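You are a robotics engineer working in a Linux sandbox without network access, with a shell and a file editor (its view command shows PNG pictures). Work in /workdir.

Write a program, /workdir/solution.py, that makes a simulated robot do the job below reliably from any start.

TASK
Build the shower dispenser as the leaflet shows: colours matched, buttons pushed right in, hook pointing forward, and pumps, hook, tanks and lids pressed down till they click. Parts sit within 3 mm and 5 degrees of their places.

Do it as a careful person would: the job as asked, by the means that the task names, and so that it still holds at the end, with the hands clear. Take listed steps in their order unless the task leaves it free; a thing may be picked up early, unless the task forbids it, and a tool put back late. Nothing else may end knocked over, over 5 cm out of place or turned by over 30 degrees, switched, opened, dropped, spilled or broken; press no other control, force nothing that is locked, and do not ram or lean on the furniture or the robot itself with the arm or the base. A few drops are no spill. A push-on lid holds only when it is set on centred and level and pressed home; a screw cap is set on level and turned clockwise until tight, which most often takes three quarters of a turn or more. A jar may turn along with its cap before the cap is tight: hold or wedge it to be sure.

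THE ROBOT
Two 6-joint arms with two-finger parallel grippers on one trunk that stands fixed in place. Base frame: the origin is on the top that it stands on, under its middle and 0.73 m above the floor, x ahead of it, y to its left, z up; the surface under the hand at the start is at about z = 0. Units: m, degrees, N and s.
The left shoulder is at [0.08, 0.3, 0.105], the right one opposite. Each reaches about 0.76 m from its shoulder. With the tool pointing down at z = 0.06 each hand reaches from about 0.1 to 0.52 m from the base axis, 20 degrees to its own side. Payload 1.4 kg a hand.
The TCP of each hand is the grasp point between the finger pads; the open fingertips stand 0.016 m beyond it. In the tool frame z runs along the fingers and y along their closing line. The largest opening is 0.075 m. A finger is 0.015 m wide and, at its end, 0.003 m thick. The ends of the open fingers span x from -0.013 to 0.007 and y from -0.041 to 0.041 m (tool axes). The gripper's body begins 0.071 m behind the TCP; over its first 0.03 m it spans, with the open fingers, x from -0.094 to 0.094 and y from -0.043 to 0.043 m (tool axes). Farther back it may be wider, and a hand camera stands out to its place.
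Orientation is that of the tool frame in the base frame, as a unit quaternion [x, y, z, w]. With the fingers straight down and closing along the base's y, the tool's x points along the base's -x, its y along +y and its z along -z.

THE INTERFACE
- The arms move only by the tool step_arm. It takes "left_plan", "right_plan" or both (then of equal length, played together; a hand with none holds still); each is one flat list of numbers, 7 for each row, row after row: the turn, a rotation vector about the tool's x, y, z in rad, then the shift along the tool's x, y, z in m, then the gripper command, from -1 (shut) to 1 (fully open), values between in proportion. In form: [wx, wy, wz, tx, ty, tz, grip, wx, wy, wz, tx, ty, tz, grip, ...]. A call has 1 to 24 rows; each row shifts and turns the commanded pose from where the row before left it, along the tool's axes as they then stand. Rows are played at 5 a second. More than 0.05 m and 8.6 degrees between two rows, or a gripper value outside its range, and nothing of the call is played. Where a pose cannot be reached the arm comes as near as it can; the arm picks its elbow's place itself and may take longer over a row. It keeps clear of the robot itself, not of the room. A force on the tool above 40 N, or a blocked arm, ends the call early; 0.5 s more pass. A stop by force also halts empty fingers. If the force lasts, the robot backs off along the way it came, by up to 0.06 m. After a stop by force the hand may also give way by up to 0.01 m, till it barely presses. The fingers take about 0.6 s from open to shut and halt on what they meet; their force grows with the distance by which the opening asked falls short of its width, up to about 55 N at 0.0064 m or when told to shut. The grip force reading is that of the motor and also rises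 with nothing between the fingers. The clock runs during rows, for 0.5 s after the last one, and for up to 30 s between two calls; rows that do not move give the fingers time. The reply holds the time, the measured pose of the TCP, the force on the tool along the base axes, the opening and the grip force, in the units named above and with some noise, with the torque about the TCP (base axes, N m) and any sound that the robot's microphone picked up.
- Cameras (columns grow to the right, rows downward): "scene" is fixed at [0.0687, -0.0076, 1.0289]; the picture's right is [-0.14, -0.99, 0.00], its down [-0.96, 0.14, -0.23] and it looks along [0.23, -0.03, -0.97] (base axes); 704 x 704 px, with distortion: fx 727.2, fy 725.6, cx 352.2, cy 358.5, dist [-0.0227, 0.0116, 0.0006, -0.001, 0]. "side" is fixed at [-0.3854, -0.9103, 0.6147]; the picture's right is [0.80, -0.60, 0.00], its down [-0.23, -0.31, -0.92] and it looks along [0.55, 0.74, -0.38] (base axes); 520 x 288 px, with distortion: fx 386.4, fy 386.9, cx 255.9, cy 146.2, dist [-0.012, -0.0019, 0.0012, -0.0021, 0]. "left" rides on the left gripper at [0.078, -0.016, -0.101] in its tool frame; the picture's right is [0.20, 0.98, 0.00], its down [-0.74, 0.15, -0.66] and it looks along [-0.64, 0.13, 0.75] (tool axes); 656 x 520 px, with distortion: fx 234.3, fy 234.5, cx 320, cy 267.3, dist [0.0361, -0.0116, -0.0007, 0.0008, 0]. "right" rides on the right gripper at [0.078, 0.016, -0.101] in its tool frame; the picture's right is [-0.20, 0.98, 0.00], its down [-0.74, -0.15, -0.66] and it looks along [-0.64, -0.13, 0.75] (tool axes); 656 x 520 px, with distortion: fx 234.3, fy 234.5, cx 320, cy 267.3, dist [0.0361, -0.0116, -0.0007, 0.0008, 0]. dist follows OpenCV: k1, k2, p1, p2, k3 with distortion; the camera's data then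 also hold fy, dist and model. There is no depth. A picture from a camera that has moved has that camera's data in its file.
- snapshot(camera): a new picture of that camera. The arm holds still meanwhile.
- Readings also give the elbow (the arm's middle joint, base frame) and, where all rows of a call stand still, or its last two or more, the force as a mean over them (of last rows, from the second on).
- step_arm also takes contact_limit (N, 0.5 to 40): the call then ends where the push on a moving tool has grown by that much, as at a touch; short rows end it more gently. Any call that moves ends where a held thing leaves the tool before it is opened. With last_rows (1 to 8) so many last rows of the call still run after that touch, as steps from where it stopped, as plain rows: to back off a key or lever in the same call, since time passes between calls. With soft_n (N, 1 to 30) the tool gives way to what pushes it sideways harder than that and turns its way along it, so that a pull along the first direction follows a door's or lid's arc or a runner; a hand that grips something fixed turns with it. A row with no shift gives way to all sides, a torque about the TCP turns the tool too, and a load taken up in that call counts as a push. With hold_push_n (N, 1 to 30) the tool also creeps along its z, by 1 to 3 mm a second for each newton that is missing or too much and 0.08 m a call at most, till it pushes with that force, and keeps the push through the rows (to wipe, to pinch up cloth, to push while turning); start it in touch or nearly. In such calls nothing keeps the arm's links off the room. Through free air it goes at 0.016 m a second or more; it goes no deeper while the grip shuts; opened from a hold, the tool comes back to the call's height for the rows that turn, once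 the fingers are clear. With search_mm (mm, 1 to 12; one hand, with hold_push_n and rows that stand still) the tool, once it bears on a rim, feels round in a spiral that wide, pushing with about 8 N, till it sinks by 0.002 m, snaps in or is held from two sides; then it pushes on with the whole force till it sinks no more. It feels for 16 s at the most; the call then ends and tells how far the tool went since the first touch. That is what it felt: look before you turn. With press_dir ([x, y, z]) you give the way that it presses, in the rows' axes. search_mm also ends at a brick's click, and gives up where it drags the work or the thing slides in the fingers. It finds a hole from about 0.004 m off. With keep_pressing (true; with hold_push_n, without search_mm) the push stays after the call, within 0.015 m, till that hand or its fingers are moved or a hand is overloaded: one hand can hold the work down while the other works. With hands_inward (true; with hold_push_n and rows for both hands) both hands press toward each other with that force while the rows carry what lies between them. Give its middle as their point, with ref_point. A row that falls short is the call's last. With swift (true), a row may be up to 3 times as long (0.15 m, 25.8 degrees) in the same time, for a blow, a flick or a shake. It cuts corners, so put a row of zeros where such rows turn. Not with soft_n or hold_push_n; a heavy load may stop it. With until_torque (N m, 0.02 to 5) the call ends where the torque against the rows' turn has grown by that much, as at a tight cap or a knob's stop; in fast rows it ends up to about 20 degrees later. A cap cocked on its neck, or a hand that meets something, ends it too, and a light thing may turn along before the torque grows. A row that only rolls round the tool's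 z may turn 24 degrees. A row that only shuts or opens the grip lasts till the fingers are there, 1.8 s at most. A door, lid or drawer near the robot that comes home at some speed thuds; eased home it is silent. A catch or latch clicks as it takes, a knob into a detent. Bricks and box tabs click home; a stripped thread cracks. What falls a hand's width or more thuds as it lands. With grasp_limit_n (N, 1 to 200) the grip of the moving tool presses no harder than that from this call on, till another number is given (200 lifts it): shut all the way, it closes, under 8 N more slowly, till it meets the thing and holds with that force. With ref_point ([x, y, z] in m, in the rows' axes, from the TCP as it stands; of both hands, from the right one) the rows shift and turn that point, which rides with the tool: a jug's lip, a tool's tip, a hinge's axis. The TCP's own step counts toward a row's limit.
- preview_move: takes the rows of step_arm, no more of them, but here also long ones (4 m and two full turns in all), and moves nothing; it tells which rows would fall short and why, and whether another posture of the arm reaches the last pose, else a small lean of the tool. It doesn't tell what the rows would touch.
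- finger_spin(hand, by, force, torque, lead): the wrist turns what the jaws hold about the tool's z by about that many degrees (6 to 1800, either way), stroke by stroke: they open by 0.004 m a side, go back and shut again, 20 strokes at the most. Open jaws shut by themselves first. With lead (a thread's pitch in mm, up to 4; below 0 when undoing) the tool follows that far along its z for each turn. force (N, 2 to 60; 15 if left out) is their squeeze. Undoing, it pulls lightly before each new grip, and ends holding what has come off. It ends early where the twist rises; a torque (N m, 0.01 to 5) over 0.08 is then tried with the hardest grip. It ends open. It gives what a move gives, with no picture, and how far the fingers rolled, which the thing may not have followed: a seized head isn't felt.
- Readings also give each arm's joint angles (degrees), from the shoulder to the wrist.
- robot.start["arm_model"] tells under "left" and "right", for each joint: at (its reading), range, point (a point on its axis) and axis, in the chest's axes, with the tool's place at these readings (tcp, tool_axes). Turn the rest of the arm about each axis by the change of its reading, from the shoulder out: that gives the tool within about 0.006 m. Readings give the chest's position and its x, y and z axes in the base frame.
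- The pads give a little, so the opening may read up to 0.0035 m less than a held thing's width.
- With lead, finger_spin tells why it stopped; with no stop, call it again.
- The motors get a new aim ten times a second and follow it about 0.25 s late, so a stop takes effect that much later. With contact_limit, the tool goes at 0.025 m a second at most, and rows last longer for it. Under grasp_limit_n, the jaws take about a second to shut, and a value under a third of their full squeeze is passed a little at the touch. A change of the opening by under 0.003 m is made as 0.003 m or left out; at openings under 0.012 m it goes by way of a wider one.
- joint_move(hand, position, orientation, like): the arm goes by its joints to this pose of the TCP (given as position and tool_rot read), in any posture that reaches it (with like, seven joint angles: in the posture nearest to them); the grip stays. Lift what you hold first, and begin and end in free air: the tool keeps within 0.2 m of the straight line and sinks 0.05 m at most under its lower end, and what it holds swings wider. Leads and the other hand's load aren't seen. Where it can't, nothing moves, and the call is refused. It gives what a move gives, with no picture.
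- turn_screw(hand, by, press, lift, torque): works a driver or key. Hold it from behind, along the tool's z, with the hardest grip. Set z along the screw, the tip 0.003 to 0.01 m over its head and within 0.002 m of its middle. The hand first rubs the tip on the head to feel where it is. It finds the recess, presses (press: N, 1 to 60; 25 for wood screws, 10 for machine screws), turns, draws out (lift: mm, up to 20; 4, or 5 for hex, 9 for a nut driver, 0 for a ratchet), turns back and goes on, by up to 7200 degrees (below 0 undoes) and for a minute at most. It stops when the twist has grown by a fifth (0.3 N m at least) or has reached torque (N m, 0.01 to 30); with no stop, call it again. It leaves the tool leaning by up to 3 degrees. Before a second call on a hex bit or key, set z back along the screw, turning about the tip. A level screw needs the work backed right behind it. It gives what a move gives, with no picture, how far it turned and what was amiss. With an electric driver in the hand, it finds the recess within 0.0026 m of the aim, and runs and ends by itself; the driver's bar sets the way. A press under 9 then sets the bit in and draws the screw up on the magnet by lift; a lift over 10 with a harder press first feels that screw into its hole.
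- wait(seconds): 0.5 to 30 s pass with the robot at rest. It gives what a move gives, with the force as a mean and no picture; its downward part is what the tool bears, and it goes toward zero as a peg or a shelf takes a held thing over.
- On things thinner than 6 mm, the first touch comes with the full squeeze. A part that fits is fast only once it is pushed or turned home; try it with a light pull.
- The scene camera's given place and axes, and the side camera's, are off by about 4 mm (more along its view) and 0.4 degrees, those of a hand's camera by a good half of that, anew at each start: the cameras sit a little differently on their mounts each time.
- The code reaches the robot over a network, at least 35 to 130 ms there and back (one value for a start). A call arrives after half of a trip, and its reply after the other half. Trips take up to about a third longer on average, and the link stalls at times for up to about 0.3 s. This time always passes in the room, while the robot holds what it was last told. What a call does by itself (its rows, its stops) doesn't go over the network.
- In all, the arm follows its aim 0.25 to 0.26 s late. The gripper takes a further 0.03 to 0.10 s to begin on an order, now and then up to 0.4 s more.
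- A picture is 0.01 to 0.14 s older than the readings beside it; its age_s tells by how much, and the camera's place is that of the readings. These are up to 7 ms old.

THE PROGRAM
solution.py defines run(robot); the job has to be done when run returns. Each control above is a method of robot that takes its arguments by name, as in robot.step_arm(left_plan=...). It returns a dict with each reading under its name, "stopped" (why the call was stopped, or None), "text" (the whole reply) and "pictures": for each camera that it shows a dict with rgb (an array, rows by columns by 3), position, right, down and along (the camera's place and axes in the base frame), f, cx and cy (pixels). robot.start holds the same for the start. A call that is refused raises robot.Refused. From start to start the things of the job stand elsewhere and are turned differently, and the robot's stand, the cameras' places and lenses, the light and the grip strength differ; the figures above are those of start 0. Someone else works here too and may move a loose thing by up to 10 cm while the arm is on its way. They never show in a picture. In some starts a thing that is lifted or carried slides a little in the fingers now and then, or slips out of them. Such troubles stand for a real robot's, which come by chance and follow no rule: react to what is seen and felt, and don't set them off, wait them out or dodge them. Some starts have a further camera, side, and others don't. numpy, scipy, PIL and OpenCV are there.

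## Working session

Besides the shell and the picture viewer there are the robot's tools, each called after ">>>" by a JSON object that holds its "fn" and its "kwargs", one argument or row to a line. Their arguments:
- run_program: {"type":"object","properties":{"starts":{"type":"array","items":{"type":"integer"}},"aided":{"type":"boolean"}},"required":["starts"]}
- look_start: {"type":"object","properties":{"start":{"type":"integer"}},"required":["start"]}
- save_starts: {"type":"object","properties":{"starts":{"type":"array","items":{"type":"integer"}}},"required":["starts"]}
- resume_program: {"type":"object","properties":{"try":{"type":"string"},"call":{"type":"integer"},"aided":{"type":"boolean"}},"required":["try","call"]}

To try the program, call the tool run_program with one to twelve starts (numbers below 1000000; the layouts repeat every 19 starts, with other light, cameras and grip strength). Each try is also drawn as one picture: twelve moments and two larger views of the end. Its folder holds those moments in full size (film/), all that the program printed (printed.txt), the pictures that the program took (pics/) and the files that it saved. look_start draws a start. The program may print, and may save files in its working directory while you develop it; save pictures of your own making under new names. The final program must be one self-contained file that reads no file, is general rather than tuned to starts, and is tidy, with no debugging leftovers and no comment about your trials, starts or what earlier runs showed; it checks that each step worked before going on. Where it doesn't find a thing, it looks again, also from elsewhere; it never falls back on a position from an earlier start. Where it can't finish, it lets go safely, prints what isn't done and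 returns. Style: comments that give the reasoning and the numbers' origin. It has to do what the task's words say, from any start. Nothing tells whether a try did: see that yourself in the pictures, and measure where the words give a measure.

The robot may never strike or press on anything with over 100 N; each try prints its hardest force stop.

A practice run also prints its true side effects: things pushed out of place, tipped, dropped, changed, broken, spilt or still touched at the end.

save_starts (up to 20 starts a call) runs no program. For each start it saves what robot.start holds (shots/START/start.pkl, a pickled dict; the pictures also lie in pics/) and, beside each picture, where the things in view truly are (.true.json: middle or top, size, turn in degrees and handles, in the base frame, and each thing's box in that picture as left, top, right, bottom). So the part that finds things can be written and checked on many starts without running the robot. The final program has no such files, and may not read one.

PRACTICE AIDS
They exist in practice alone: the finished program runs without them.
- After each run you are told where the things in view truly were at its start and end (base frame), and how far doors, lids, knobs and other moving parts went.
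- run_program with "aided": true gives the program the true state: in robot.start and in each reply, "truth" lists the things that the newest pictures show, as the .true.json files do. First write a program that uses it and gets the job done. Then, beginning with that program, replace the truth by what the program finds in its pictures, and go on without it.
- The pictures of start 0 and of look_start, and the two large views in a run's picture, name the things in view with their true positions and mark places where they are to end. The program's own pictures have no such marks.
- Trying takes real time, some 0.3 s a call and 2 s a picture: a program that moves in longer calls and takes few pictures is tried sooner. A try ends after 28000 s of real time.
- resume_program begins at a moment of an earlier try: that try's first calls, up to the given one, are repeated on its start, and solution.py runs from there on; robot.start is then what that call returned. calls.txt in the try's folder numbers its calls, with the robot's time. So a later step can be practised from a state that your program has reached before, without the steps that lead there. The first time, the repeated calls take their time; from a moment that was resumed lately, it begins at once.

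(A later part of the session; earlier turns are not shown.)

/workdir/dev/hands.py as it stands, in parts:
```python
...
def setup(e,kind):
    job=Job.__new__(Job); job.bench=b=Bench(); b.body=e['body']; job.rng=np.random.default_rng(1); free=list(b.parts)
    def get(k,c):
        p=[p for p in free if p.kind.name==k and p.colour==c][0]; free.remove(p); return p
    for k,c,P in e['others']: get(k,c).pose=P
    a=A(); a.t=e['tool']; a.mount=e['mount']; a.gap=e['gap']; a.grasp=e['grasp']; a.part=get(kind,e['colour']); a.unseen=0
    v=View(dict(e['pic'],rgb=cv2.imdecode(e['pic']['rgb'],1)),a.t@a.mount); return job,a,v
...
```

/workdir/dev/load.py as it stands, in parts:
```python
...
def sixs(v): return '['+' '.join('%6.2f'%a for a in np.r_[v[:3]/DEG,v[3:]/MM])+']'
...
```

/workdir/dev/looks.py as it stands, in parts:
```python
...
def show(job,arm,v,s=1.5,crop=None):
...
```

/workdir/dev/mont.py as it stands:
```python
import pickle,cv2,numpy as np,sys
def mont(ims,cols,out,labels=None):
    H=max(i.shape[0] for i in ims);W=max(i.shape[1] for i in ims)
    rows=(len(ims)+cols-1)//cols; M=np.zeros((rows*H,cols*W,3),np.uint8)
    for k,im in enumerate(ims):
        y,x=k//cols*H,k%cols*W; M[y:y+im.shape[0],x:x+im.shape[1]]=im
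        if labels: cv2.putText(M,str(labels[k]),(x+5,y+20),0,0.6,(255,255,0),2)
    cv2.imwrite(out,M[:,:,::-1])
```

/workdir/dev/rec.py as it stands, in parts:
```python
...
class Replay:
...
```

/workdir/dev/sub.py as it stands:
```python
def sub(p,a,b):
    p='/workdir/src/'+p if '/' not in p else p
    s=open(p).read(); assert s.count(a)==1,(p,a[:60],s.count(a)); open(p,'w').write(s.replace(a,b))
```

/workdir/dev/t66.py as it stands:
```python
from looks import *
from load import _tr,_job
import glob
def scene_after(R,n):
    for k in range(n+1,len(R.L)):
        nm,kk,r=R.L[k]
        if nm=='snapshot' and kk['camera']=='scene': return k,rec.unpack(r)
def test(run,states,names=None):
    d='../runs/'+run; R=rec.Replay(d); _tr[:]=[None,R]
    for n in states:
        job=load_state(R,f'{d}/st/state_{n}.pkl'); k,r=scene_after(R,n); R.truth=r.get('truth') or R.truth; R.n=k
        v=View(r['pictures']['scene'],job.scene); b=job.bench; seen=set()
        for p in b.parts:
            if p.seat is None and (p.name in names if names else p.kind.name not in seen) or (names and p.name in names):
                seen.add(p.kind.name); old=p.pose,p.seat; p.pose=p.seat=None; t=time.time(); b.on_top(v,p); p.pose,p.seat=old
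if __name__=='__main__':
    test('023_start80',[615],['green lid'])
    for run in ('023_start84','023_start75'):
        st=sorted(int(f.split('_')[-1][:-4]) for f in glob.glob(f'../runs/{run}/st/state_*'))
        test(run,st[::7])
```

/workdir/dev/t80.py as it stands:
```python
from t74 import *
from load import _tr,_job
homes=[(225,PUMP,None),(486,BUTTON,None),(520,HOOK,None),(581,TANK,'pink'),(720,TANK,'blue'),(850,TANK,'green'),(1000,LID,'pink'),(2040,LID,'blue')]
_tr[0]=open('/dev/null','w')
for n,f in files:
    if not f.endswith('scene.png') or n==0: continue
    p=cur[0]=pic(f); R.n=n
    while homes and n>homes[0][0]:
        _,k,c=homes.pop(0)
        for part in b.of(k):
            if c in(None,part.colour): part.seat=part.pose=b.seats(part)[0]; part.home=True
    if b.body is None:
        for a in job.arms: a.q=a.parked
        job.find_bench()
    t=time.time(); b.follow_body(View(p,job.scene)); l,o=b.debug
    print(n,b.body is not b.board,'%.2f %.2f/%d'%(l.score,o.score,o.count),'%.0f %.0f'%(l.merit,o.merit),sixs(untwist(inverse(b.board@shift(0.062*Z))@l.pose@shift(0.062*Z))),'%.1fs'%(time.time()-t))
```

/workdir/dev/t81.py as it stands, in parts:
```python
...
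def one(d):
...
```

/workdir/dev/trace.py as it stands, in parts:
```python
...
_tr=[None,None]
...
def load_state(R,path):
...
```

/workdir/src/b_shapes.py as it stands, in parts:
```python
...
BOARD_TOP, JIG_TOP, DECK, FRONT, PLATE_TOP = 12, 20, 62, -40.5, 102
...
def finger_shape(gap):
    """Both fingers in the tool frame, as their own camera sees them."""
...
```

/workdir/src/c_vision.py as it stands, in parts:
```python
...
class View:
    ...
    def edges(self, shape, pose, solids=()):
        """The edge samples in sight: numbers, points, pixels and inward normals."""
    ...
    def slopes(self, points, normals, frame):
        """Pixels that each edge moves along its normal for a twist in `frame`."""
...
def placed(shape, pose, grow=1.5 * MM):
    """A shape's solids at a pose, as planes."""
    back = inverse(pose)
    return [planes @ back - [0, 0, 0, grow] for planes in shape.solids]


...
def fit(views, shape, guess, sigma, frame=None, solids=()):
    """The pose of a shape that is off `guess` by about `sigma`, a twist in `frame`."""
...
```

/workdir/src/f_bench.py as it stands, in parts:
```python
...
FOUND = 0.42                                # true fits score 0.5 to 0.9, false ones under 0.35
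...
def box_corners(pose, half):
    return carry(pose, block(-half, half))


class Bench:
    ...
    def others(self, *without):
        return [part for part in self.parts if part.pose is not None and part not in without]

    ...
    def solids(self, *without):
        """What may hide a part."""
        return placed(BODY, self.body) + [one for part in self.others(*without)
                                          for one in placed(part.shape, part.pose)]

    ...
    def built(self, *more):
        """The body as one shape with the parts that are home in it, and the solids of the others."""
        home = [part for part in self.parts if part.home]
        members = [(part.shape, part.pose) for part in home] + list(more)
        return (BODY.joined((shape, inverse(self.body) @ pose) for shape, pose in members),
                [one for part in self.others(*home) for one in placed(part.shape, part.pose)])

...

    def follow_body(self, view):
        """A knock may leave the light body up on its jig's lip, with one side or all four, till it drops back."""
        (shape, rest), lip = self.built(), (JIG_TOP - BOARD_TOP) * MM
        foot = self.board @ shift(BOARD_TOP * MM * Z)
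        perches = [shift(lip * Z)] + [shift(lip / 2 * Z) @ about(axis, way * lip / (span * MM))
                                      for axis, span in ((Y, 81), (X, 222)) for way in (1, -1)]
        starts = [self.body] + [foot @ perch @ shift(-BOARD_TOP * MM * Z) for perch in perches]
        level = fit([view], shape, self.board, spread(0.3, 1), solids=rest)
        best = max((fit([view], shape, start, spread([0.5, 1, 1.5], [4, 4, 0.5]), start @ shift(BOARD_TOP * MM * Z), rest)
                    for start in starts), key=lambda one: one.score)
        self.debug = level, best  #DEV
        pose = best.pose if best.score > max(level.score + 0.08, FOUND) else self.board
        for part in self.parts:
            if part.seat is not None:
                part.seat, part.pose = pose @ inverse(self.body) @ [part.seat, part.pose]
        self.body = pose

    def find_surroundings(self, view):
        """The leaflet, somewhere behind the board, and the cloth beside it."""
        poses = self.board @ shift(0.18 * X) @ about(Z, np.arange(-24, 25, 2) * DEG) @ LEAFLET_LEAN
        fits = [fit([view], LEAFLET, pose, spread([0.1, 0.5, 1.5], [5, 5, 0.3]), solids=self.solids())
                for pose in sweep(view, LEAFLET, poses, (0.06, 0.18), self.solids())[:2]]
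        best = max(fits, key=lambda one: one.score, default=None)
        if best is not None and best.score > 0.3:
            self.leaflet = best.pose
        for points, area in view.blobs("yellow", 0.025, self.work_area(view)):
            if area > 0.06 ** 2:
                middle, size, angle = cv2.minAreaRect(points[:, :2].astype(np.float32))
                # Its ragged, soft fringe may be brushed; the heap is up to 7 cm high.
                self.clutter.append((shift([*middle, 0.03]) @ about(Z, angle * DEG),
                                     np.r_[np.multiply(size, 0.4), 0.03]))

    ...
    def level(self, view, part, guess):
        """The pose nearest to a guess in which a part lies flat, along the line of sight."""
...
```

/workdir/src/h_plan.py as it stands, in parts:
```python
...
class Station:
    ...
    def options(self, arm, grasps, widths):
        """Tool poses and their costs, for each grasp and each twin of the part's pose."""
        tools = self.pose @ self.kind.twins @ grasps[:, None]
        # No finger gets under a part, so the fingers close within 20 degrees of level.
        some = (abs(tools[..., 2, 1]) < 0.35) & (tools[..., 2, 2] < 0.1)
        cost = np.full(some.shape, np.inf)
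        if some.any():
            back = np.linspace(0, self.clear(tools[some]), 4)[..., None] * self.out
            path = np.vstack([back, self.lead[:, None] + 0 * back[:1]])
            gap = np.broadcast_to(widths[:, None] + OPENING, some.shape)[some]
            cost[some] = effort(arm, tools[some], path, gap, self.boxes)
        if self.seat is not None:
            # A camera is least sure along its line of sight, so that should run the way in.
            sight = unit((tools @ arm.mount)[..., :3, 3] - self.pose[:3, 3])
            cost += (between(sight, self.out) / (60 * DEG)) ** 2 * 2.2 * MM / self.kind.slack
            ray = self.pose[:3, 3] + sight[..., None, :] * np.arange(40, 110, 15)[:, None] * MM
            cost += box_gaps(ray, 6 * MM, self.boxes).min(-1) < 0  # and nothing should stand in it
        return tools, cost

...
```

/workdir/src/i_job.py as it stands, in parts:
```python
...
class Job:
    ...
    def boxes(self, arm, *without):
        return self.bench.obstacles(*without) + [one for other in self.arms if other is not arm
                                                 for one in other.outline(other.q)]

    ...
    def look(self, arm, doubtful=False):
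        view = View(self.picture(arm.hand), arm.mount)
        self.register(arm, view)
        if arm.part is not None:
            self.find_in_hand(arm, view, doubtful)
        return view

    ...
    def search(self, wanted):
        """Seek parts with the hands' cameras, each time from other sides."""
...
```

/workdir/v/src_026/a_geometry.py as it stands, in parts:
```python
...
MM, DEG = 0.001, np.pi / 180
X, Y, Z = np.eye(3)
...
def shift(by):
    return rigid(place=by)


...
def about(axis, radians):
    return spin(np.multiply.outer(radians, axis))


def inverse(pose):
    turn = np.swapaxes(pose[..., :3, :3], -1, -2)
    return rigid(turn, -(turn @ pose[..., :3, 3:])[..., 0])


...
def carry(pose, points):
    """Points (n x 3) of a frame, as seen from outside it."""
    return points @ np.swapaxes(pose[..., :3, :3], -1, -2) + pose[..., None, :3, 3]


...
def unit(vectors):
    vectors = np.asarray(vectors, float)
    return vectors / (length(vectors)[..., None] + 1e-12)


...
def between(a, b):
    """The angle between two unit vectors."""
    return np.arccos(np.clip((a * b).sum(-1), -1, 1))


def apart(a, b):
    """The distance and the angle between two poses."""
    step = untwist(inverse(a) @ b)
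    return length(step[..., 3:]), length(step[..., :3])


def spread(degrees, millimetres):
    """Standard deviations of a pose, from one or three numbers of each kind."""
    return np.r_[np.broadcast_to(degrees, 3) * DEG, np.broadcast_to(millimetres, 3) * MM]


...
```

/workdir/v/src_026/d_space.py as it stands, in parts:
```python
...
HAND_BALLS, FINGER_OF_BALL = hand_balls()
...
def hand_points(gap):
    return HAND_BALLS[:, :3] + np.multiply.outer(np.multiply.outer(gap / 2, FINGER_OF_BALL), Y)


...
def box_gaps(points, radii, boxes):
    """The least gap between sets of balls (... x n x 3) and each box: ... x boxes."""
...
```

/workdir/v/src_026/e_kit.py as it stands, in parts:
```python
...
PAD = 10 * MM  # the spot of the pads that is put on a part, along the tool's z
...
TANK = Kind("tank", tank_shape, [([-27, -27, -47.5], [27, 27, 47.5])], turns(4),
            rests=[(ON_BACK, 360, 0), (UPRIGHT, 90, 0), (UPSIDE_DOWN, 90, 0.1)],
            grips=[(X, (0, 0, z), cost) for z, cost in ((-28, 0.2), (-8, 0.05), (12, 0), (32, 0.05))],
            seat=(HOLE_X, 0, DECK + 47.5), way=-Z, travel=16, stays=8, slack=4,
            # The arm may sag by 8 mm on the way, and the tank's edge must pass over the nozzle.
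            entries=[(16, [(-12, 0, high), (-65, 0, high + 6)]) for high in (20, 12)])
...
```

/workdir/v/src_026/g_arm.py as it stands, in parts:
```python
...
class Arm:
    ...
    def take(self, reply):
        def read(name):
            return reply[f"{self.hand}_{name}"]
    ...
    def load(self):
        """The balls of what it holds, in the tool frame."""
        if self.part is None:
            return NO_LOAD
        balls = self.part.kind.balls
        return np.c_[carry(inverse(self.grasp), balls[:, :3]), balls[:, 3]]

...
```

```bash
cd /workdir/dev; python3 - <<'E'
from sub import sub
s=open('../src/f_bench.py').read(); a=s.index('    def follow_body'); b=s.index('    def find_surroundings')
s=s[:a]+'''    def follow_body(self, view):
        """A knock may leave the light body up on its jig's lip, with one side or all, till it drops back."""
        shape, rest = self.built()
        best = level = fit([view], shape, self.board, spread(0.3, 1), solids=rest)
        deck, foot, lip = shift(DECK * MM * Z), shift(BOARD_TOP * MM * Z), JIG_TOP - BOARD_TOP
        if apart(level.pose @ deck, self.board @ deck)[0] > 2.5 * MM:  # play and errors make 1.6 mm at most
            perches = [shift(lip * MM * Z)] + [shift(lip * MM / 2 * Z) @ about(axis, way * lip / span)
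                                               for axis, span in ((Y, 81), (X, 222)) for way in (1, -1)]
            best = max((fit([view], shape, start, spread([0.5, 1, 1.5], [4, 4, 0.5]), start @ foot, rest)
                        for start in [self.body, *self.board @ foot @ perches @ inverse(foot)]),
                       key=lambda one: one.merit)
        self.debug = level, best  #DEV
        pose = best.pose if best.score > FOUND and best.merit > 1.15 * level.merit and best is not level else self.board
        for part in self.parts:
            if part.seat is not None:
                part.seat, part.pose = pose @ inverse(self.body) @ [part.seat, part.pose]
        self.body = pose

'''+s[b:]
s=s.replace("best.score > FOUND and best.merit > 1.15 * level.merit and best is not level else","best.score > FOUND and best.merit > 1.15 * level.merit else")
open('../src/f_bench.py','w').write(s)
E
python3 t80.py | tail -21 | cut -c1-40 | paste - - -; python3 t81.py 022_start75 | tail -0;  python3 - <<'E'
from load import *
for r in pickle.load(open('/tmp/r81.pkl','rb'))[9:]: print(r[1],'%.2f %.2f'%r[2:4],sixs(r[5]))
E
./tr.sh 027_start1015 | grep -n "TROUBLE\|HOME\|SHOVE" | cut -c1-130 | tail -22
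```

```text
523 False 0.79 0.79/574 283 283 [-0.02  	583 False 0.75 0.75/570 258 258 [ 0.04 -	664 True 0.68 0.78/575 216 275 [-0.03  1
722 True 0.65 0.76/576 199 263 [-0.03  1	753 True 0.65 0.75/574 198 260 [-0.01  1	767 True 0.65 0.75/576 197 261 [-0.04  1
779 True 0.65 0.75/576 199 257 [-0.01  1	841 True 0.60 0.69/576 168 223 [ 0.01  1	842 True 0.59 0.68/575 165 221 [-0.03  1
852 True 0.60 0.71/574 166 238 [-0.02  1	975 True 0.60 0.72/574 168 241 [ 0.05  1	1083 True 0.54 0.63/640 150 213 [ 0.07  
1203 True 0.54 0.63/640 148 210 [ 0.09  	1238 True 0.58 0.72/642 178 271 [-0.05  	1370 True 0.59 0.73/642 180 276 [ 0.03  
1494 True 0.58 0.72/639 178 268 [ 0.04  	1594 True 0.59 0.73/640 182 275 [ 0.02  	1695 True 0.59 0.72/639 183 270 [-0.01  
1824 True 0.59 0.73/642 182 274 [ 0.01  	1934 True 0.60 0.74/642 186 280 [-0.07  	2047 False 0.71 0.71/691 283 283 [ 0.02 
473 0.71 0.73 [ -0.16  -0.30   1.59  -4.71   3.80   8.29]
622 0.36 0.36 [  0.24   0.17  -0.72  -2.15   0.48   0.01]
638 0.54 0.65 [  1.87   0.28  -0.61  -3.94  10.88   4.60]
650 0.54 0.67 [  1.86   0.12  -0.79  -3.34  10.64   4.55]
662 0.47 0.67 [ -0.29  -0.10  -0.96  -2.73  10.10   8.18]
677 0.47 0.69 [ -0.23  -0.22  -1.16  -2.76   9.38   8.18]
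750 0.48 0.66 [ -0.20  -0.24  -0.99  -2.63   9.60   8.06]
786 0.49 0.66 [ -0.22  -0.21  -0.97  -2.51   9.72   8.08]
822 0.49 0.66 [ -0.17  -0.24  -0.96  -2.45   9.52   8.11]
922 0.49 0.66 [ -0.15  -0.25  -0.90  -2.47   9.70   8.07]
964 0.48 0.66 [ -0.18  -0.14  -0.97  -2.20   9.74   8.08]
996 0.48 0.68 [ -0.21  -0.03  -0.98  -2.33   9.73   8.17]
1027 0.48 0.68 [ -0.18  -0.01  -0.95  -2.32   9.79   8.14]
1123 0.48 0.68 [ -0.21   0.00  -0.96  -2.40   9.87   8.17]
1161 0.33 0.71 [  1.89   5.81  -1.01  -2.13   9.52   8.35]
1249 0.65 0.68 [  1.93   0.02  -0.15   0.76   9.11   4.67]
41:72 HOME pump true [7 77 55] tilt 0 yaw -153.0, est-true [0.5 0 0]
92:120 HOME pump true [7 -51 55] tilt 0 yaw 138.0, est-true [0.5 0 0]
145:169 HOME pump true [7 13 55] tilt 0 yaw 135.0, est-true [0.5 0 0]
186:217 HOME pink button true [-37 14 37] tilt 0 yaw 90.0, est-true [-0.5 -1 0.6]
274:311 HOME blue button true [-37 77 37] tilt 0 yaw 90.0, est-true [-0.5 0 0.6]
311:345 HOME green button true [-37 -50 37] tilt 0 yaw -90.0, est-true [-0.5 -1 0.6]
432:468 TROUBLE the right arm is held up 
491:524 HOME hook true [-8 -97 62] tilt 0 yaw -91.0, est-true [0 -0.5 -0.5]
518:549 TROUBLE the pink tank has shifted in the fingers 
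569:596 HOME pink tank true [8 13 110] tilt 0 yaw 178.0, est-true [-0.5 0 -0.5]
626:651 HOME blue tank true [8 78 110] tilt 0 yaw 93.0, est-true [-0.5 -1 -0.5]
634:662 TROUBLE the left arm is held up 
767:775 TROUBLE the green tank does not go into its seat 
816:822 HOME green tank true [8 -50 110] tilt 0 yaw -179.0, est-true [-0.5 -1 -0.5]
851:853 HOME blue lid true [8 78 160] tilt 0 yaw -177.0, est-true [-0.5 -1 0]
976:969 TROUBLE the pink lid does not go into its seat 
1020:1004 HOME green lid true [8 -50 160] tilt 0 yaw -89.0, est-true [-0.5 -1 0]
1053:1036 HOME pink lid true [8 14 160] tilt 0 yaw 178.0, est-true [-0.5 -1 0]
1057:1039 HOME blue button true [-37 77 37] tilt 0 yaw 90.0, est-true [-0.5 0 0.6]
1059:1039 HOME pink button true [-37 14 37] tilt 0 yaw 90.0, est-true [-0.5 -1 0.6]
1061:1039 HOME green button true [-37 -50 37] tilt 0 yaw -90.0, est-true [-0.5 -1 0.6]Exception ignored on flushing sys.stdout:
BrokenPipeError: [Errno 32] Broken pipe
```

```bash
cd /workdir/dev; python3 - <<'E'
from sub import sub
sub('f_bench.py','''        if apart(level.pose @ deck, self.board @ deck)[0] > 2.5 * MM:  # play and errors make 1.6 mm at most
''','''        # Within the jig, its play and the camera's errors make 1.6 mm at most.
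        if apart(level.pose @ deck, self.board @ deck)[0] > 2.5 * MM or level.score < FOUND:
''')
E
./tr.sh 027_start1015 651 720 | grep -v "glide\|settle" | cut -c1-150; cat x11.py
```

```text
651 measure 0.3 0.72/117 [-0.11 0.10 2.66 -0.21 0.16 0.33] true [8 78 110] tilt 0 yaw 93.0, est-true [-0.7 -0.8 -0.2]
651 HOME blue tank true [8 78 110] tilt 0 yaw 93.0, est-true [-0.5 -1 -0.5]
651 ADVANCE ['green tank']
654 pick green tank [88 146 39] up[-1 -0 -0] cost 3.8 left lean 20 w54 true [88 147 39] tilt 90 yaw -84.0, est-true [0 -0.6 -0.2]
654 pick green tank [88 146 39] up[-1 -0 -0] cost 3.8 left lean 20 w54 true [88 147 39] tilt 90 yaw -84.0, est-true [0 -0.6 -0.2]
657 pick green tank [89 146 38] up[-1 -0 0.01] cost 3.2 left lean 20 w54 true [88 147 39] tilt 90 yaw -84.0, est-true [0.6 -1 -0.6]
662 TROUBLE the left arm is held up 
662 ADVANCE ['green tank']
665 pick green tank [89 146 38] up[-1 -0 0.01] cost 4.3 right lean 30 w54 true [88 147 39] tilt 90 yaw -84.0, est-true [0.6 -1 -0.6]
665 pick green tank [89 146 38] up[-1 -0 0.01] cost 4.3 right lean 30 w54 true [88 147 39] tilt 90 yaw -84.0, est-true [0.6 -1 -0.6]
668 pick green tank [88 147 39] up[-1 -0 0] cost 3.7 right lean 30 w54 true [88 147 39] tilt 90 yaw -84.0, est-true [0.3 -0.1 -0.2]
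671 fingers 0.0 -> 53.2 51.5
673 hand 0.74/115 [0.07 -0.36 0.21 -0.03 0.04 -1.10] gap 53.2
673 true [87 147 113] tilt 90 yaw -111.0, est-true [-0.2 -0.9 -0.3]
673 place stage [-100 160 39] up[-1 0 0] lean 30
675 hand 0.83/114 [0.12 0.20 -0.05 0.04 -0.03 0.13] gap 53.2
675 true [-101 159 95] tilt 89 yaw 92.0, est-true [1 -0.3 -0.2]
678 fingers 61.0 -> 61.2 0.1
679 pick green tank [-100 160 39] up[-1 0 0] cost 1.6 right lean 50 w54 true [-101 159 39] tilt 90 yaw -164.0, est-true [1 1 0]
681 pick green tank [-101 159 39] up[-1 0 0] cost 1.0 right lean 50 w54 true [-101 159 39] tilt 90 yaw -164.0, est-true [0.4 -0.4 0.2]
684 fingers 0.0 -> 53.3 52.0
686 hand 0.68/48 [-0.30 17.92 0.09 0.05 -0.01 4.84] gap 53.3
686 true [-102 157 96] tilt 89 yaw 63.0, est-true [1.3 0.1 -13.8]
686 place SEAT16 [8 -51 110] up[0 0 1] lean 22
689 hand 0.66/46 [-0.20 1.52 -0.01 -1.62 0.01 -1.60] gap 53.3
689 true [-52 -66 156] tilt 18 yaw -91.0, est-true [-0.8 11.8 -4]
689 SKEW 0
693 hand 0.65/46 [-0.07 -0.08 0.14 0.28 0.12 -0.26] gap 53.3
693 true [8 -64 133] tilt 20 yaw -90.0, est-true [0 12 -4.3]
693 gate [-0.28 -0.00 -0.05 0.54 -1.04 0.18]
695 bear 4 [0.25 -0.28 17.39] F [-1.7 -0.1 3.6] lag 2.0
696 bear 7 [0.32 -1.29 16.83] F [-1.3 0.5 5.8] lag 3.5
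698 hand 0.66/46 [-0.05 -0.06 -0.05 0.11 0.01 -0.14] gap 53.3
698 true [8 -64 132] tilt 19 yaw -90.0, est-true [0.1 12.1 -4.4]
698 sink False [0.58 -0.86 18.05]
702 hand 0.64/46 [0.03 -0.08 0.11 0.26 0.23 -0.25] gap 53.3
702 true [8 -63 133] tilt 19 yaw -90.0, est-true [-0.6 11.7 -4.5]
702 gate [0.01 0.15 -0.13 -0.07 -0.32 -0.04]
704 bear 4 [-0.63 0.2 17.73] F [-2.7 -1.2 1.2] lag 2.4
705 bear 7 [-0.6 -0.29 17.3] F [-0.9 -1.2 5.9] lag 3.9
707 hand 0.64/46 [-0.03 -0.09 -0.03 0.23 0.18 -0.20] gap 53.3
707 true [8 -63 132] tilt 19 yaw -90.0, est-true [-0.3 12.1 -3.7]
707 sink False [0.21 0.09 18.84]
711 hand 0.65/45 [0.06 -0.12 0.06 0.35 0.20 -0.38] gap 53.3
711 true [7 -61 132] tilt 19 yaw -90.0, est-true [0.5 11.5 -3.3]
711 gate [-0.21 0.19 0.03 0.13 -0.15 0.18]
713 bear 4 [-0.28 0.23 18.72] F [-3.8 -1.2 1.7] lag 2.3
714 bear 7 [-0.41 -0.56 18.22] F [-2.3 0.5 5.6] lag 3.9
716 hand 0.63/45 [-0.01 -0.10 -0.02 0.25 0.09 -0.22] gap 53.3
716 true [7 -61 132] tilt 19 yaw -90.0, est-true [0.5 11.4 -2.9]
716 sink False [-0.05 1.39 19.62]
720 hand 0.65/45 [-0.02 -0.16 0.12 0.42 0.12 -0.32] gap 53.3
720 true [4 -65 132] tilt 19 yaw -89.0, est-true [0.6 11.9 -2.6]
720 gate [-0.05 0.09 0.01 -1.52 -0.34 0.93]
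exec(open('/workdir/dev/x5.py').read().replace('2900','2400'))
# dev only: put tanks in askew
_skews=[4.3,-2.8,2.8,0,0,0,0,0,0,0,0,0,0,0,0,0,0,0,0,0]
def _insert(s,arm,st,_old=Job.insert):
    b=[t for t in s.robot.start['truth'] if t['name']=='blue push button']
    keep=b and any(abs(np.array(b[0]['centre'][:2])-c).max()<0.004 for c in ([0.274,-0.345],[0.187,-0.495]))
    if arm.part.kind is TANK and not keep and int(s.robot.start['pictures']['scene']['rgb'].sum())%3==0 and _skews:
        a=_skews.pop(0); T('SKEW',a); st.pose=st.pose@about(Z,a*DEG)
    return _old(s,arm,st)
Job.insert=_insert
```

```bash
cd /workdir/dev; cat > t82.py <<'E'
from looks import *
from load import _tr,_job
d=sys.argv[1]; R=rec.Replay(d); ims=[]
for n in map(int,sys.argv[2:]):
    R.n=n-1; _tr[:]=[None,R]; job=load_state(R,f'{d}/st/look_{n-1}.pkl'); load.save_state=lambda *a:None
    arm=job.looker; g=arm.grasp; v=job.look(arm); ims.append(show(job,arm,v,3,450))
    tool=arm.tool(); v.solids=placed(finger_shape(arm.gap),tool)
    f=fit([v],arm.part.shape,tool@inverse(g),spread([0.6,1.3,0.6],[1.2,0.4,1.2]),tool@shift(PAD*Z),job.bench.solids()); print('stay',f.score,f.count)
    arm.grasp=inverse(f.pose)@tool; ims.append(show(job,arm,v,3,450))
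mont(ims,2,'../v/a.png',[str(i) for i in range(len(ims))])
E
python3 t82.py ../runs/027_start1015 686
```

```text
 686    0.0   reg right True 0.73/290 x2 [-0.04 -0.03 -0.04  0.03  0.09 -0.05] 0.1s
 686    0.0   hand 0.60/40 [-0.07 -0.22 -0.05 -1.34 -0.09  0.07] gap 53.3
 686    0.0     true [-102.  157.   96.] tilt 89 yaw 63.0, est-true [ 0.8 -0.9  0.4]
stay 0.5970343457079075 40
```

View /workdir/v/a.png

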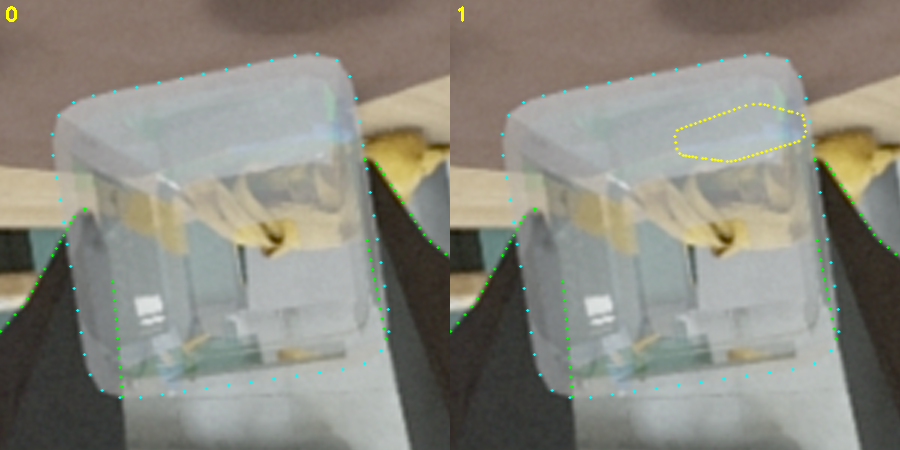

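```bash
cd /workdir/dev; cat > t83.py <<'E'
import glob,re,sys,numpy as np
rows=[]
for f in sorted(sum([glob.glob('../runs/%s_*/trace.txt'%a) for a in sys.argv[1:]],[])):
    part=None;cur=None;h=None
    for l in open(f):
        m=re.search(r' pick (\w+ \w+|hook|pump) ',l)
        if m: part=m.group(1).split()[-1]
        m=re.search(r'^ *(\d+) .* hand ([\d.]+)/(\d+) ',l)
        if m: h=(float(m.group(2)),int(m.group(3)))
        m=re.search(r'tilt (\d+) .*est-true \[(.*)\]',l)
        if m and 'pick' not in l: e=(int(m.group(1)),np.linalg.norm(np.array(m.group(2).split(),float)))
        if ' place SEAT' in l and part=='tank': cur=dict(f=f.split('/')[2],n=l.split()[0],pecks=0)
        if cur and ' gate ' in l:
            if not cur['pecks']: cur.update(h=h,e=e); rows.append(cur)
            cur['pecks']+=1
        if 'ADVANCE' in l: cur=None
for lo,hi in((0,50),(50,70),(70,100),(100,200)):
    r=[x for x in rows if lo<=x['h'][1]<hi]
    if r: print(lo,hi,len(r),'score',np.round(np.percentile([x['h'][0] for x in r],[10,50]),2),'tilt',np.percentile([x['e'][0] for x in r],[50,90,100]),'err',np.round(np.percentile([x['e'][1] for x in r],[50,90,100]),1),'pecks',np.bincount([x['pecks'] for x in r])[1:])
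E
python3 t83.py 022 023 024 025 027
```

```text
0 50 14 score [0.5 0.6] tilt [ 1.  2. 20.] err [ 1.2  3.6 12.7] pecks [11  0  0  1  0  0  0  1  1]
50 70 50 score [0.56 0.65] tilt [2. 4. 4.] err [ 1.2  2.1 14.4] pecks [50]
70 100 2 score [0.73 0.73] tilt [1. 1. 1.] err [0.8 0.9 0.9] pecks [2]
100 200 91 score [0.63 0.67] tilt [0. 1. 1.] err [ 0.7  1.3 11.9] pecks [90  1]
```

```bash
cd /workdir/dev; python3 - <<'E'
from hands import *
E=pickle.load(open('hands_tank.pkl','rb')); job,a,v=setup(E[0],'tank'); a.t=np.eye(4); v.pose=a.mount; v.solids=placed(finger_shape(0.054),np.eye(4))
for g,c in zip(TANK.grasps,TANK.costs):
    P=inverse(g); eye=(g@a.mount)[:3,3]; idx,pts,px,nn=v.edges(a.part.shape,P)
    if g[2,2]<-0.3 and g[2,3]>0:
        S=v.slopes(pts,nn,shift(PAD*Z))[:,[1,3,5]]; C=np.linalg.inv(S.T@S); foot=carry(inverse(shift(PAD*Z))@P,TANK.nose[None])[0]
        J=np.c_[np.cross(Y,foot),X,Z]; Cf=P[:3,:3].T@J@C@J.T@P[:3,:3]
        print('pad z %.0f lean %.0f camera-off-axis %.0f'%(carry(g,PAD*Z[None])[0,2]/MM,between(g[:3,2],-Z)/DEG,between(unit(eye),Z)/DEG),len(idx),'labels',(a.part.shape.look[idx]<3).sum(),'sig %.2f deg, foot %.2f mm'%(np.sqrt(C[0,0])/DEG,np.sqrt(Cf[0,0]+Cf[1,1])/MM))
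E
```

```text
pad z -8 lean 30 camera-off-axis 69 125 labels 60 sig 0.17 deg, foot 0.19 mm
pad z -8 lean 20 camera-off-axis 59 115 labels 60 sig 0.18 deg, foot 0.17 mm
pad z -8 lean 10 camera-off-axis 48 112 labels 56 sig 0.15 deg, foot 0.16 mm
pad z -8 lean 0 camera-off-axis 38 104 labels 52 sig 0.13 deg, foot 0.14 mm
pad z -8 lean 10 camera-off-axis 28 97 labels 48 sig 0.12 deg, foot 0.12 mm
pad z -8 lean 20 camera-off-axis 18 60 labels 0 sig 0.16 deg, foot 0.18 mm
pad z -8 lean 30 camera-off-axis 9 52 labels 0 sig 0.67 deg, foot 1.02 mm
pad z 12 lean 70 camera-off-axis 101 117 labels 60 sig 0.30 deg, foot 0.32 mm
pad z 12 lean 60 camera-off-axis 90 120 labels 60 sig 0.35 deg, foot 0.30 mm
pad z 12 lean 50 camera-off-axis 81 123 labels 60 sig 0.34 deg, foot 0.24 mm
pad z 12 lean 40 camera-off-axis 71 127 labels 60 sig 0.28 deg, foot 0.17 mm
pad z 12 lean 30 camera-off-axis 61 130 labels 60 sig 0.17 deg, foot 0.19 mm
pad z 12 lean 20 camera-off-axis 52 130 labels 58 sig 0.16 deg, foot 0.17 mm
pad z 12 lean 10 camera-off-axis 43 122 labels 55 sig 0.15 deg, foot 0.16 mm
pad z 12 lean 0 camera-off-axis 33 115 labels 51 sig 0.15 deg, foot 0.14 mm
pad z 12 lean 10 camera-off-axis 24 106 labels 47 sig 0.14 deg, foot 0.13 mm
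pad z 12 lean 20 camera-off-axis 16 53 labels 0 sig 0.18 deg, foot 0.20 mm
pad z 12 lean 30 camera-off-axis 8 46 labels 0 sig 1.10 deg, foot 1.69 mm
pad z 12 lean 40 camera-off-axis 8 50 labels 0 sig 1.21 deg, foot 1.85 mm
pad z 12 lean 50 camera-off-axis 15 61 labels 0 sig 0.18 deg, foot 0.22 mm
pad z 12 lean 60 camera-off-axis 23 110 labels 44 sig 0.15 deg, foot 0.14 mm
pad z 12 lean 70 camera-off-axis 32 110 labels 49 sig 0.16 deg, foot 0.16 mm
pad z 32 lean 70 camera-off-axis 92 127 labels 60 sig 0.29 deg, foot 0.25 mm
pad z 32 lean 60 camera-off-axis 82 129 labels 60 sig 0.31 deg, foot 0.22 mm
pad z 32 lean 50 camera-off-axis 73 132 labels 60 sig 0.27 deg, foot 0.17 mm
pad z 32 lean 40 camera-off-axis 64 135 labels 60 sig 0.18 deg, foot 0.19 mm
pad z 32 lean 30 camera-off-axis 55 136 labels 60 sig 0.17 deg, foot 0.18 mm
pad z 32 lean 20 camera-off-axis 46 130 labels 56 sig 0.17 deg, foot 0.17 mm
pad z 32 lean 10 camera-off-axis 38 119 labels 52 sig 0.16 deg, foot 0.16 mm
pad z 32 lean 0 camera-off-axis 30 110 labels 48 sig 0.16 deg, foot 0.15 mm
pad z 32 lean 10 camera-off-axis 22 100 labels 45 sig 0.16 deg, foot 0.15 mm
pad z 32 lean 20 camera-off-axis 14 48 labels 0 sig 0.21 deg, foot 0.22 mm
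pad z 32 lean 30 camera-off-axis 7 40 labels 0 sig 1.57 deg, foot 2.44 mm
pad z 32 lean 40 camera-off-axis 7 42 labels 0 sig 2.83 deg, foot 4.41 mm
pad z 32 lean 50 camera-off-axis 13 52 labels 0 sig 0.21 deg, foot 0.24 mm
pad z 32 lean 60 camera-off-axis 21 91 labels 34 sig 0.18 deg, foot 0.19 mm
pad z 32 lean 70 camera-off-axis 29 110 labels 49 sig 0.19 deg, foot 0.17 mm
```

```bash
cd /workdir/dev; python3 - <<'E'
from sub import sub
sub('h_plan.py','''            cost += (between(sight, self.out) / (60 * DEG)) ** 2 * 2.2 * MM / self.kind.slack
''','''            slant = between(sight, self.out)
            cost += (slant / (60 * DEG)) ** 2 * 2.2 * MM / self.kind.slack
            if self.kind is TANK:  # but from straight above only its rim is seen, which hides its tilt
                cost += 3 * np.exp(-(slant / (12 * DEG)) ** 2)
''')
E
cat ../src/d_space.py | sed -n 1,75p; ./tr.sh 027_start1015 657 662 | cut -c1-170;  ./tr.sh 027_start1015 455 470 | cut -c1-170; cat t73.py
```

```text
# --------------------------------------------------------------------------
# Room to move: the arm is a set of balls, and everything else a set of boxes.
# --------------------------------------------------------------------------

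def hand_balls():
    """Rows of x, y, z, radius in the tool frame, and which finger carries each ball."""
    rows = []
    # A finger is a wedge. Along its slanting back edge the balls lie close together,
    # or a box's edge would pass between them.
    for k, z in enumerate((14.5, 11, 7, 3, -2, -6, -11, -16, -22, -35, -52)):
        radius = np.interp(z, (-52, -11, 14.5), (25, 7.5, 3.3)) / 2
        back = np.interp(z, (-52, -22, 14.5), (-60, -38, -7))
        rows += [(x, side * radius, z, radius, side) for side in (1, -1)
                 for x in np.linspace(back + radius, 6 - radius, 1 if k in (1, 3, 5, 7) else 3)]
    # The rest is padded by 4 mm or more, as the pose is less sure far from the TCP.
    rows += [(x, y, -80, 21, 0) for x in (-78, -52, -27, -3) for y in (-26, 0, 26)]  # palm
    rows += [(-44, 0, z, 38, 0) for z in (-115, -145, -175)]                         # roll motor
    rows += [(x, 0, -118, 22, 0) for x in (15, 45)]                                  # camera's stalk
    rows = np.array(rows)
    return rows[:, :4] * MM, rows[:, 4]


HAND_BALLS, FINGER_OF_BALL = hand_balls()
FORE_BALLS = np.array([(0, 0, z, 0.045) for z in (0.1, 0.15, 0.2, 0.25)])
WRIST_BALLS = np.array([(x, 0, WRIST, 0.04) for x in (-0.06, -0.025, 0.01, 0.045)])
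CAMERA_RADIUS = 26 * MM
NO_LOAD = np.zeros((0, 4))
LEVER = np.array([0.4, 0.4, 0.35, 0.25, 0.2, 0.1])  # about how far a radian moves the hand


def hand_points(gap):
    return HAND_BALLS[:, :3] + np.multiply.outer(np.multiply.outer(gap / 2, FINGER_OF_BALL), Y)


def box(low, high, frame=np.eye(4)):
    """A box, as its middle's pose and half sizes, from two corners in mm."""
    low, high = np.multiply(low, MM), np.multiply(high, MM)
    return frame @ shift((low + high) / 2), (high - low) / 2


def box_gaps(points, radii, boxes):
    """The least gap between sets of balls (... x n x 3) and each box: ... x boxes."""
    flat = np.ascontiguousarray(points.reshape(-1, 3).T, np.float32)
    back = inverse(np.array([pose for pose, _ in boxes])).astype(np.float32)
    gaps = []
    for frame, (_, half) in zip(back, boxes):
        out = abs(frame[:3, :3] @ flat + frame[:3, 3:]) - half[:, None].astype(np.float32)
        gap = np.sqrt((np.maximum(out, 0) ** 2).sum(0)) + np.minimum(out.max(0), 0)
        gaps.append((gap.reshape(points.shape[:-1]) - radii).min(-1))
    return np.stack(gaps, -1)


def arm_balls(base, q, gap, load=NO_LOAD):
    """Middles and radii of the balls of a hand, its load, its wrist and its forearm."""
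    _, fore, wrist, tool = links(base, q)
    groups = [(tool, hand_points(gap)), (tool, load[:, :3]), (wrist, WRIST_BALLS[:, :3]),
              (fore, FORE_BALLS[:, :3])]
    return (np.concatenate([carry(frame, middles) for frame, middles in groups], -2),
            np.concatenate([HAND_BALLS, load, WRIST_BALLS, FORE_BALLS])[:, 3])


def route(start, goal, room, rng):
    """Joint waypoints from start to goal, or None: a roadmap whose edges are tried lazily.

    room(q) gives the gap to each obstacle.
    """
    def far(a, b):
        return length((a - b) * LEVER)

    ends = np.array([start, goal])
    at_ends, least = room(ends), min(limit_gap(ends).min(), 0)
    at_ends = np.minimum(at_ends, np.maximum(at_ends.min(1, keepdims=True), 10 * MM)) - 2 * MM

657 pick green tank [89 146 38] up[-1 -0 0.01] cost 3.2 left lean 20 w54 true [88 147 39] tilt 90 yaw -84.0, est-true [0.6 -1 -0.6]
658 settle x1 0.7 [0.10 -0.13 -0.09 -0.29 -0.54 -2.25]
659 glide [0.79 -8.32 38.1] F [2.8 5.1 17.1]
662 glide [-1.25 0.07 -1.26] F [-7.6 4.5 -3.8]
662 TROUBLE the left arm is held up 
662 ADVANCE ['green tank']
455 glide [-0.65 -0.37 -0.51] F [-3.2 1.1 -1.2]
456 settle x1 0.3 [0.21 -0.04 0.10 0.20 0.16 0.29]
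457 hand 0.60/62 [0.03 -0.03 0.01 -0.05 -0.02 0.07] gap 23.0
457 true [-8 -96 88] tilt 2 yaw -90.0, est-true [-0.5 -1.7 0.1]
461 settle x4 0.5 [0.20 0.35 0.15 0.03 -0.13 -0.86]
462 hand 0.64/72 [0.03 -6.16 0.19 -1.92 -0.09 -0.97] gap 23.0
462 true [-7 -98 89] tilt 2 yaw -90.0, est-true [-0.6 -3 -0.5]
467 glide [-1.02 0.33 -1.32] F [0.3 -0.9 -2.9]
468 glide [0.55 1.07 -0.62] F [-0.1 0.2 -2.8]
468 TROUBLE the right arm is held up 
469 hand 0.65/72 [0.00 0.06 0.18 -0.02 -0.06 -0.04] gap 23.0
469 true [-7 -95 111] tilt 1 yaw -90.0, est-true [-0.8 -3.2 -0.5]
469 place stage [-100 -90 34] up[0 0 1] lean 47
from t66 import *
from load import _tr,_job
run=sys.argv[1]; d='../runs/'+run; R=rec.Replay(d); _tr[:]=[None,R]
st=sorted(int(f.split('_')[-1][:-4]) for f in glob.glob(f'{d}/st/look_*'))
for n in map(int,sys.argv[2:]):
    k=max(s for s in st if s<n); job=load_state(R,f'{d}/st/look_{k}.pkl'); b=job.bench; arm=job.looker
    nm,kk,r=R.L[n]; arm.take(r); print(n,nm,arm.hand,'q',arm.q/DEG,'off',arm.offset/DEG,'gap',arm.gap,'F',arm.force); print('  ',odd(r)[:200])
    boxes=job.boxes(arm); names=['table','board','body','plate','jig','jig','leaflet','pole0','pole1','pole2','standL','colL','standR','colR']+['cloth']*len(b.clutter)+[p.name for p in b.others() for _ in p.boxes()]+['oup','ofore','otool','own']
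    load=np.vstack([arm.load(),[*arm.mount[:3,3],CAMERA_RADIUS]]); pts,rad=arm_balls(arm.base,arm.q+arm.offset,arm.gap,load)
    G=np.array([box_gaps(p[None],r_,boxes) for p,r_ in zip(pts,rad)])/MM
    nb=len(HAND_BALLS)
    for nm_,sl in (('finger',slice(0,nb-17)),('palm',slice(nb-17,nb-5)),('motor',slice(nb-5,nb)),('load',slice(nb,len(pts)-9)),('cam',slice(len(pts)-9,len(pts)-8)),('wrist',slice(-8,-4)),('fore',slice(-4,None))):
        g=G[sl]
        if len(g): g=g.min(0); print('  ',nm_,[(names[i],round(g[i])) for i in np.argsort(g)[:3]])
    print('   own',arm.gaps(arm.q,arm.gap,boxes,arm.load())[-1]/MM,'elbow',links(arm.base,arm.q+arm.offset)[1][:3,3],'wrist',links(arm.base,arm.q+arm.offset)[2][:3,3])
```

```bash
cd /workdir/dev; python3 t73.py 027_start1015 659 660 466 | cut -c1-200; grep -h "TROUBLE" ../runs/02[347]_*/trace.txt | sed -E 's/.*TROUBLE //; s/(blue|pink|green|left|right) //' | sort | uniq -c | sort -rn | head -20; grep  "held up" ../runs/02[47]_*/trace.txt | grep TROUBLE | sed -E 's/.*runs.//; s/.trace.txt: */:/' | awk '{printf "%s ",$1}'
```

```text
659 step_arm left q [-31.61  22.94  85.82  53.32  20.69  50.34] off [0.17 0.16 0.09 1.39 0.81 1.95] gap 0.0748 F [ 2.8  5.1 17.1]
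   
   finger [('blue tank', 9), ('green tank', 11), ('plate', 19)]
   palm [('blue tank', 25), ('plate', 64), ('pink tank', 65)]
   motor [('blue tank', 53), ('plate', 89), ('green tank', 92)]
   cam [('green tank', 73), ('board', 99), ('blue lid', 99)]
   wrist [('blue tank', 91), ('leaflet', 115), ('plate', 130)]
   fore [('blue tank', 148), ('pink tank', 186), ('leaflet', 195)]
   own 211.27207827568054 elbow [0.17 0.23 0.35] wrist [0.38 0.1  0.32]
660 joint_move left q [-31.41  22.7   85.64  53.61  21.22  50.34] off [0.17 0.16 0.09 1.39 0.81 1.95] gap 0.0749 F [ 1.5 -1.2 -0.1]
   
   finger [('blue tank', 9), ('green tank', 12), ('plate', 20)]
   palm [('blue tank', 27), ('pink tank', 67), ('plate', 67)]
   motor [('blue tank', 56), ('plate', 91), ('green tank', 94)]
   cam [('green tank', 74), ('blue lid', 100), ('board', 101)]
   wrist [('blue tank', 94), ('leaflet', 116), ('plate', 133)]
   fore [('blue tank', 150), ('pink tank', 189), ('leaflet', 196)]
   own 211.02276694774628 elbow [0.17 0.23 0.35] wrist [0.38 0.1  0.33]
466 step_arm right q [ -9.07   9.64 121.74  59.   -48.95  75.92] off [-0.03 -0.07 -0.39 -2.79  0.57  1.37] gap 0.023 F [-0.9  0.4 -0.2]
   
   finger [('plate', 14), ('blue tank', 20), ('body', 24)]
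   palm [('blue tank', 10), ('green lid', 47), ('board', 61)]
   motor [('blue tank', 41), ('green lid', 77), ('board', 94)]
   load [('body', 12), ('plate', 15), ('pump', 18)]
   cam [('plate', 108), ('blue tank', 136), ('pump', 138)]
   wrist [('blue tank', 72), ('green lid', 104), ('pink lid', 113)]
   fore [('blue tank', 145), ('green lid', 177), ('plate', 186)]
   own 161.86225199699402 elbow [ 0.1  -0.32  0.37] wrist [ 0.33 -0.35  0.25]
     30 the lid does not go into its seat 
     12 the arm is held up 
     10 the arm was stopped (stopped in row 5 (left hand): the force on the tool passed its limit at 40 N (the readings are from after the stop); the commanded pose is now the measured one) 
     10 the arm was stopped (stopped in row 4 (right hand): the force on the tool passed its limit at 40 N (the readings are from after the stop); the commanded pose is now the measured one) 
      5 the arm was stopped (stopped in row 5 (right hand): the force on the tool passed its limit at 40 N (the readings are from after the stop); the commanded pose is now the measured one) 
      4 the arm was stopped (stopped in row 4 (left hand): the force on the tool passed its limit at 40 N (the readings are from after the stop); the commanded pose is now the measured one) 
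      4 the arm was stopped (stopped in row 3 (left hand): the force on the tool passed its limit at 41 N (the readings are from after the stop); the commanded pose is now the measured one) 
      3 the hook does not go into its seat 
      3 the arm was stopped (stopped in row 2 (right hand): the force on the tool passed its limit at 41 N (the readings are from after the stop); the commanded pose is now the measured one) 
      3 the arm was stopped (stopped in row 2 (right hand): the force on the tool passed its limit at 40 N (the readings are from after the stop); the commanded pose is now the measured one) 
      3 the arm was stopped (out of reach) 
      2 the tank has shifted in the fingers 
      2 the pump is not where it was 
      2 the lid is not in its seat 
      2 the fingers did not close on the pump 
      2 the button has shifted in the fingers 
      2 the arm was stopped (stopped in row 5 (left hand): the arm was blocked (hand on something outside); the commanded pose is now the measured one) 
      2 the arm was stopped (stopped in row 3 (right hand): the force on the tool passed its limit at 40 N (the readings are from after the stop); the commanded pose is now the measured one) 
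      2 the arm was stopped (stopped in row 3 (left hand): the force on the tool passed its limit at 40 N (the readings are from after the stop); the commanded pose is now the measured one) 
      1 there is no way to take the pump 
024_start58:473 024_start58:482 024_start91:138 027_start1004:447 027_start1009:656 027_start1013:334 027_start1015:468 027_start1015:662 
```

```bash
cd /workdir/dev; cat > t84.py <<'E'
from t66 import *
from load import _tr,_job
for run,n in (('027_start1015',659),('027_start1015',466),('027_start1004',444),('027_start1009',653)):
    d='../runs/'+run; R=rec.Replay(d); _tr[:]=[None,R]
    st=sorted(int(f.split('_')[-1][:-4]) for f in glob.glob(f'{d}/st/look_*'))
    k=max(s for s in st if s<n); job=load_state(R,f'{d}/st/look_{k}.pkl'); b=job.bench; arm=job.looker
    for m in range(n-1,n+2):
        nm,kk,r=R.L[m]
        if nm=='snapshot': continue
        arm.take(r); print(run,m,nm,'F',arm.force,'tq',np.array(r[arm.hand+'_torque']),'tool',arm.tool()[:3,3]/MM)
    arm.take(R.L[n][2]); tool=arm.tool(); print(' z',tool[:3,2],'y',tool[:3,1],'gap',arm.gap)
    for p in b.others():
        g=box_gaps(carry(tool,hand_points(arm.gap)),HAND_BALLS[:,3],p.boxes()).min()
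        if g<0.02: print('  ',p.name,round(g/MM),'corners in tool frame',[np.round(c/MM).astype(int).tolist() for c in carry(inverse(tool),box_corners(*p.boxes()[0])) if c[2]<0.02][:6])
E
python3 t84.py | cut -c1-230
```

```text
027_start1015 658 step_arm F [-1.3  1.   2.2] tq [0.07 0.09 0.02] tool [402.    65.11  94.1 ]
027_start1015 659 step_arm F [ 2.8  5.1 17.1] tq [-1.06  1.07 -0.4 ] tool [403.33  56.32  84.85]
027_start1015 660 joint_move F [ 1.5 -1.2 -0.1] tq [ 0.04 -0.04 -0.04] tool [403.03  56.4   87.45]
 z [ 0.03 -0.45 -0.89] y [1.   0.06 0.01] gap 0.0748
   blue tank 10 corners in tool frame [[-116, -112, -23], [-68, -111, -47], [-117, -58, -22], [-68, -57, -47]]
   green tank 10 corners in tool frame [[49, -28, -3], [49, 26, -3]]
027_start1015 465 joint_move F [-0.4  0.   1.8] tq [-0.62 -0.09 -0.07] tool [ 322.09 -194.7   101.13]
027_start1015 466 step_arm F [-0.9  0.4 -0.2] tq [-0.36 -0.11 -0.09] tool [ 322.09 -194.7   101.33]
027_start1015 467 step_arm F [ 0.3 -0.9 -2.9] tq [ 0.06 -0.1   0.04] tool [ 316.67 -195.17   88.63]
 z [ 0.03  0.75 -0.66] y [ 1.   -0.01  0.04] gap 0.023
   blue tank 10 corners in tool frame [[-69, -38, -27], [-115, 31, -75], [-45, 0, 3], [-90, 68, -45], [-110, -40, 8], [-155, 29, -40]]
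027_start1004 443 step_arm F [ 0.5 -0.7  0. ] tq [0.01 0.11 0.07] tool [ 326.77 -237.85  190.75]
027_start1004 444 step_arm F [-2.1 -1.  14.5] tq [0.33 0.13 0.05] tool [ 326.79 -237.87  172.81]
027_start1004 445 joint_move F [-0.5 -0.2  1.2] tq [0.14 0.02 0.01] tool [ 326.87 -238.17  174.3 ]
 z [ 0.39  0.01 -0.92] y [0.01 1.   0.01] gap 0.066
   pink tank 0 corners in tool frame [[27, 37, 6], [27, 91, 7]]
   green tank 4 corners in tool frame [[26, -28, 4], [26, 26, 5]]
027_start1009 652 step_arm F [-6.6  7.7 -6.6] tq [-0.05 -0.01 -0.04] tool [327.41  19.54 196.69]
027_start1009 653 step_arm F [-3.1  4.6 -3.9] tq [-0.04 -0.02 -0.01] tool [325.37  18.85 228.69]
027_start1009 654 joint_move F [-0.5 -0.4  0.6] tq [-0.02 -0.03 -0.02] tool [325.47  19.06 228.82]
 z [ 0.28 -0.24 -0.93] y [0.95 0.2  0.23] gap 0.0
```

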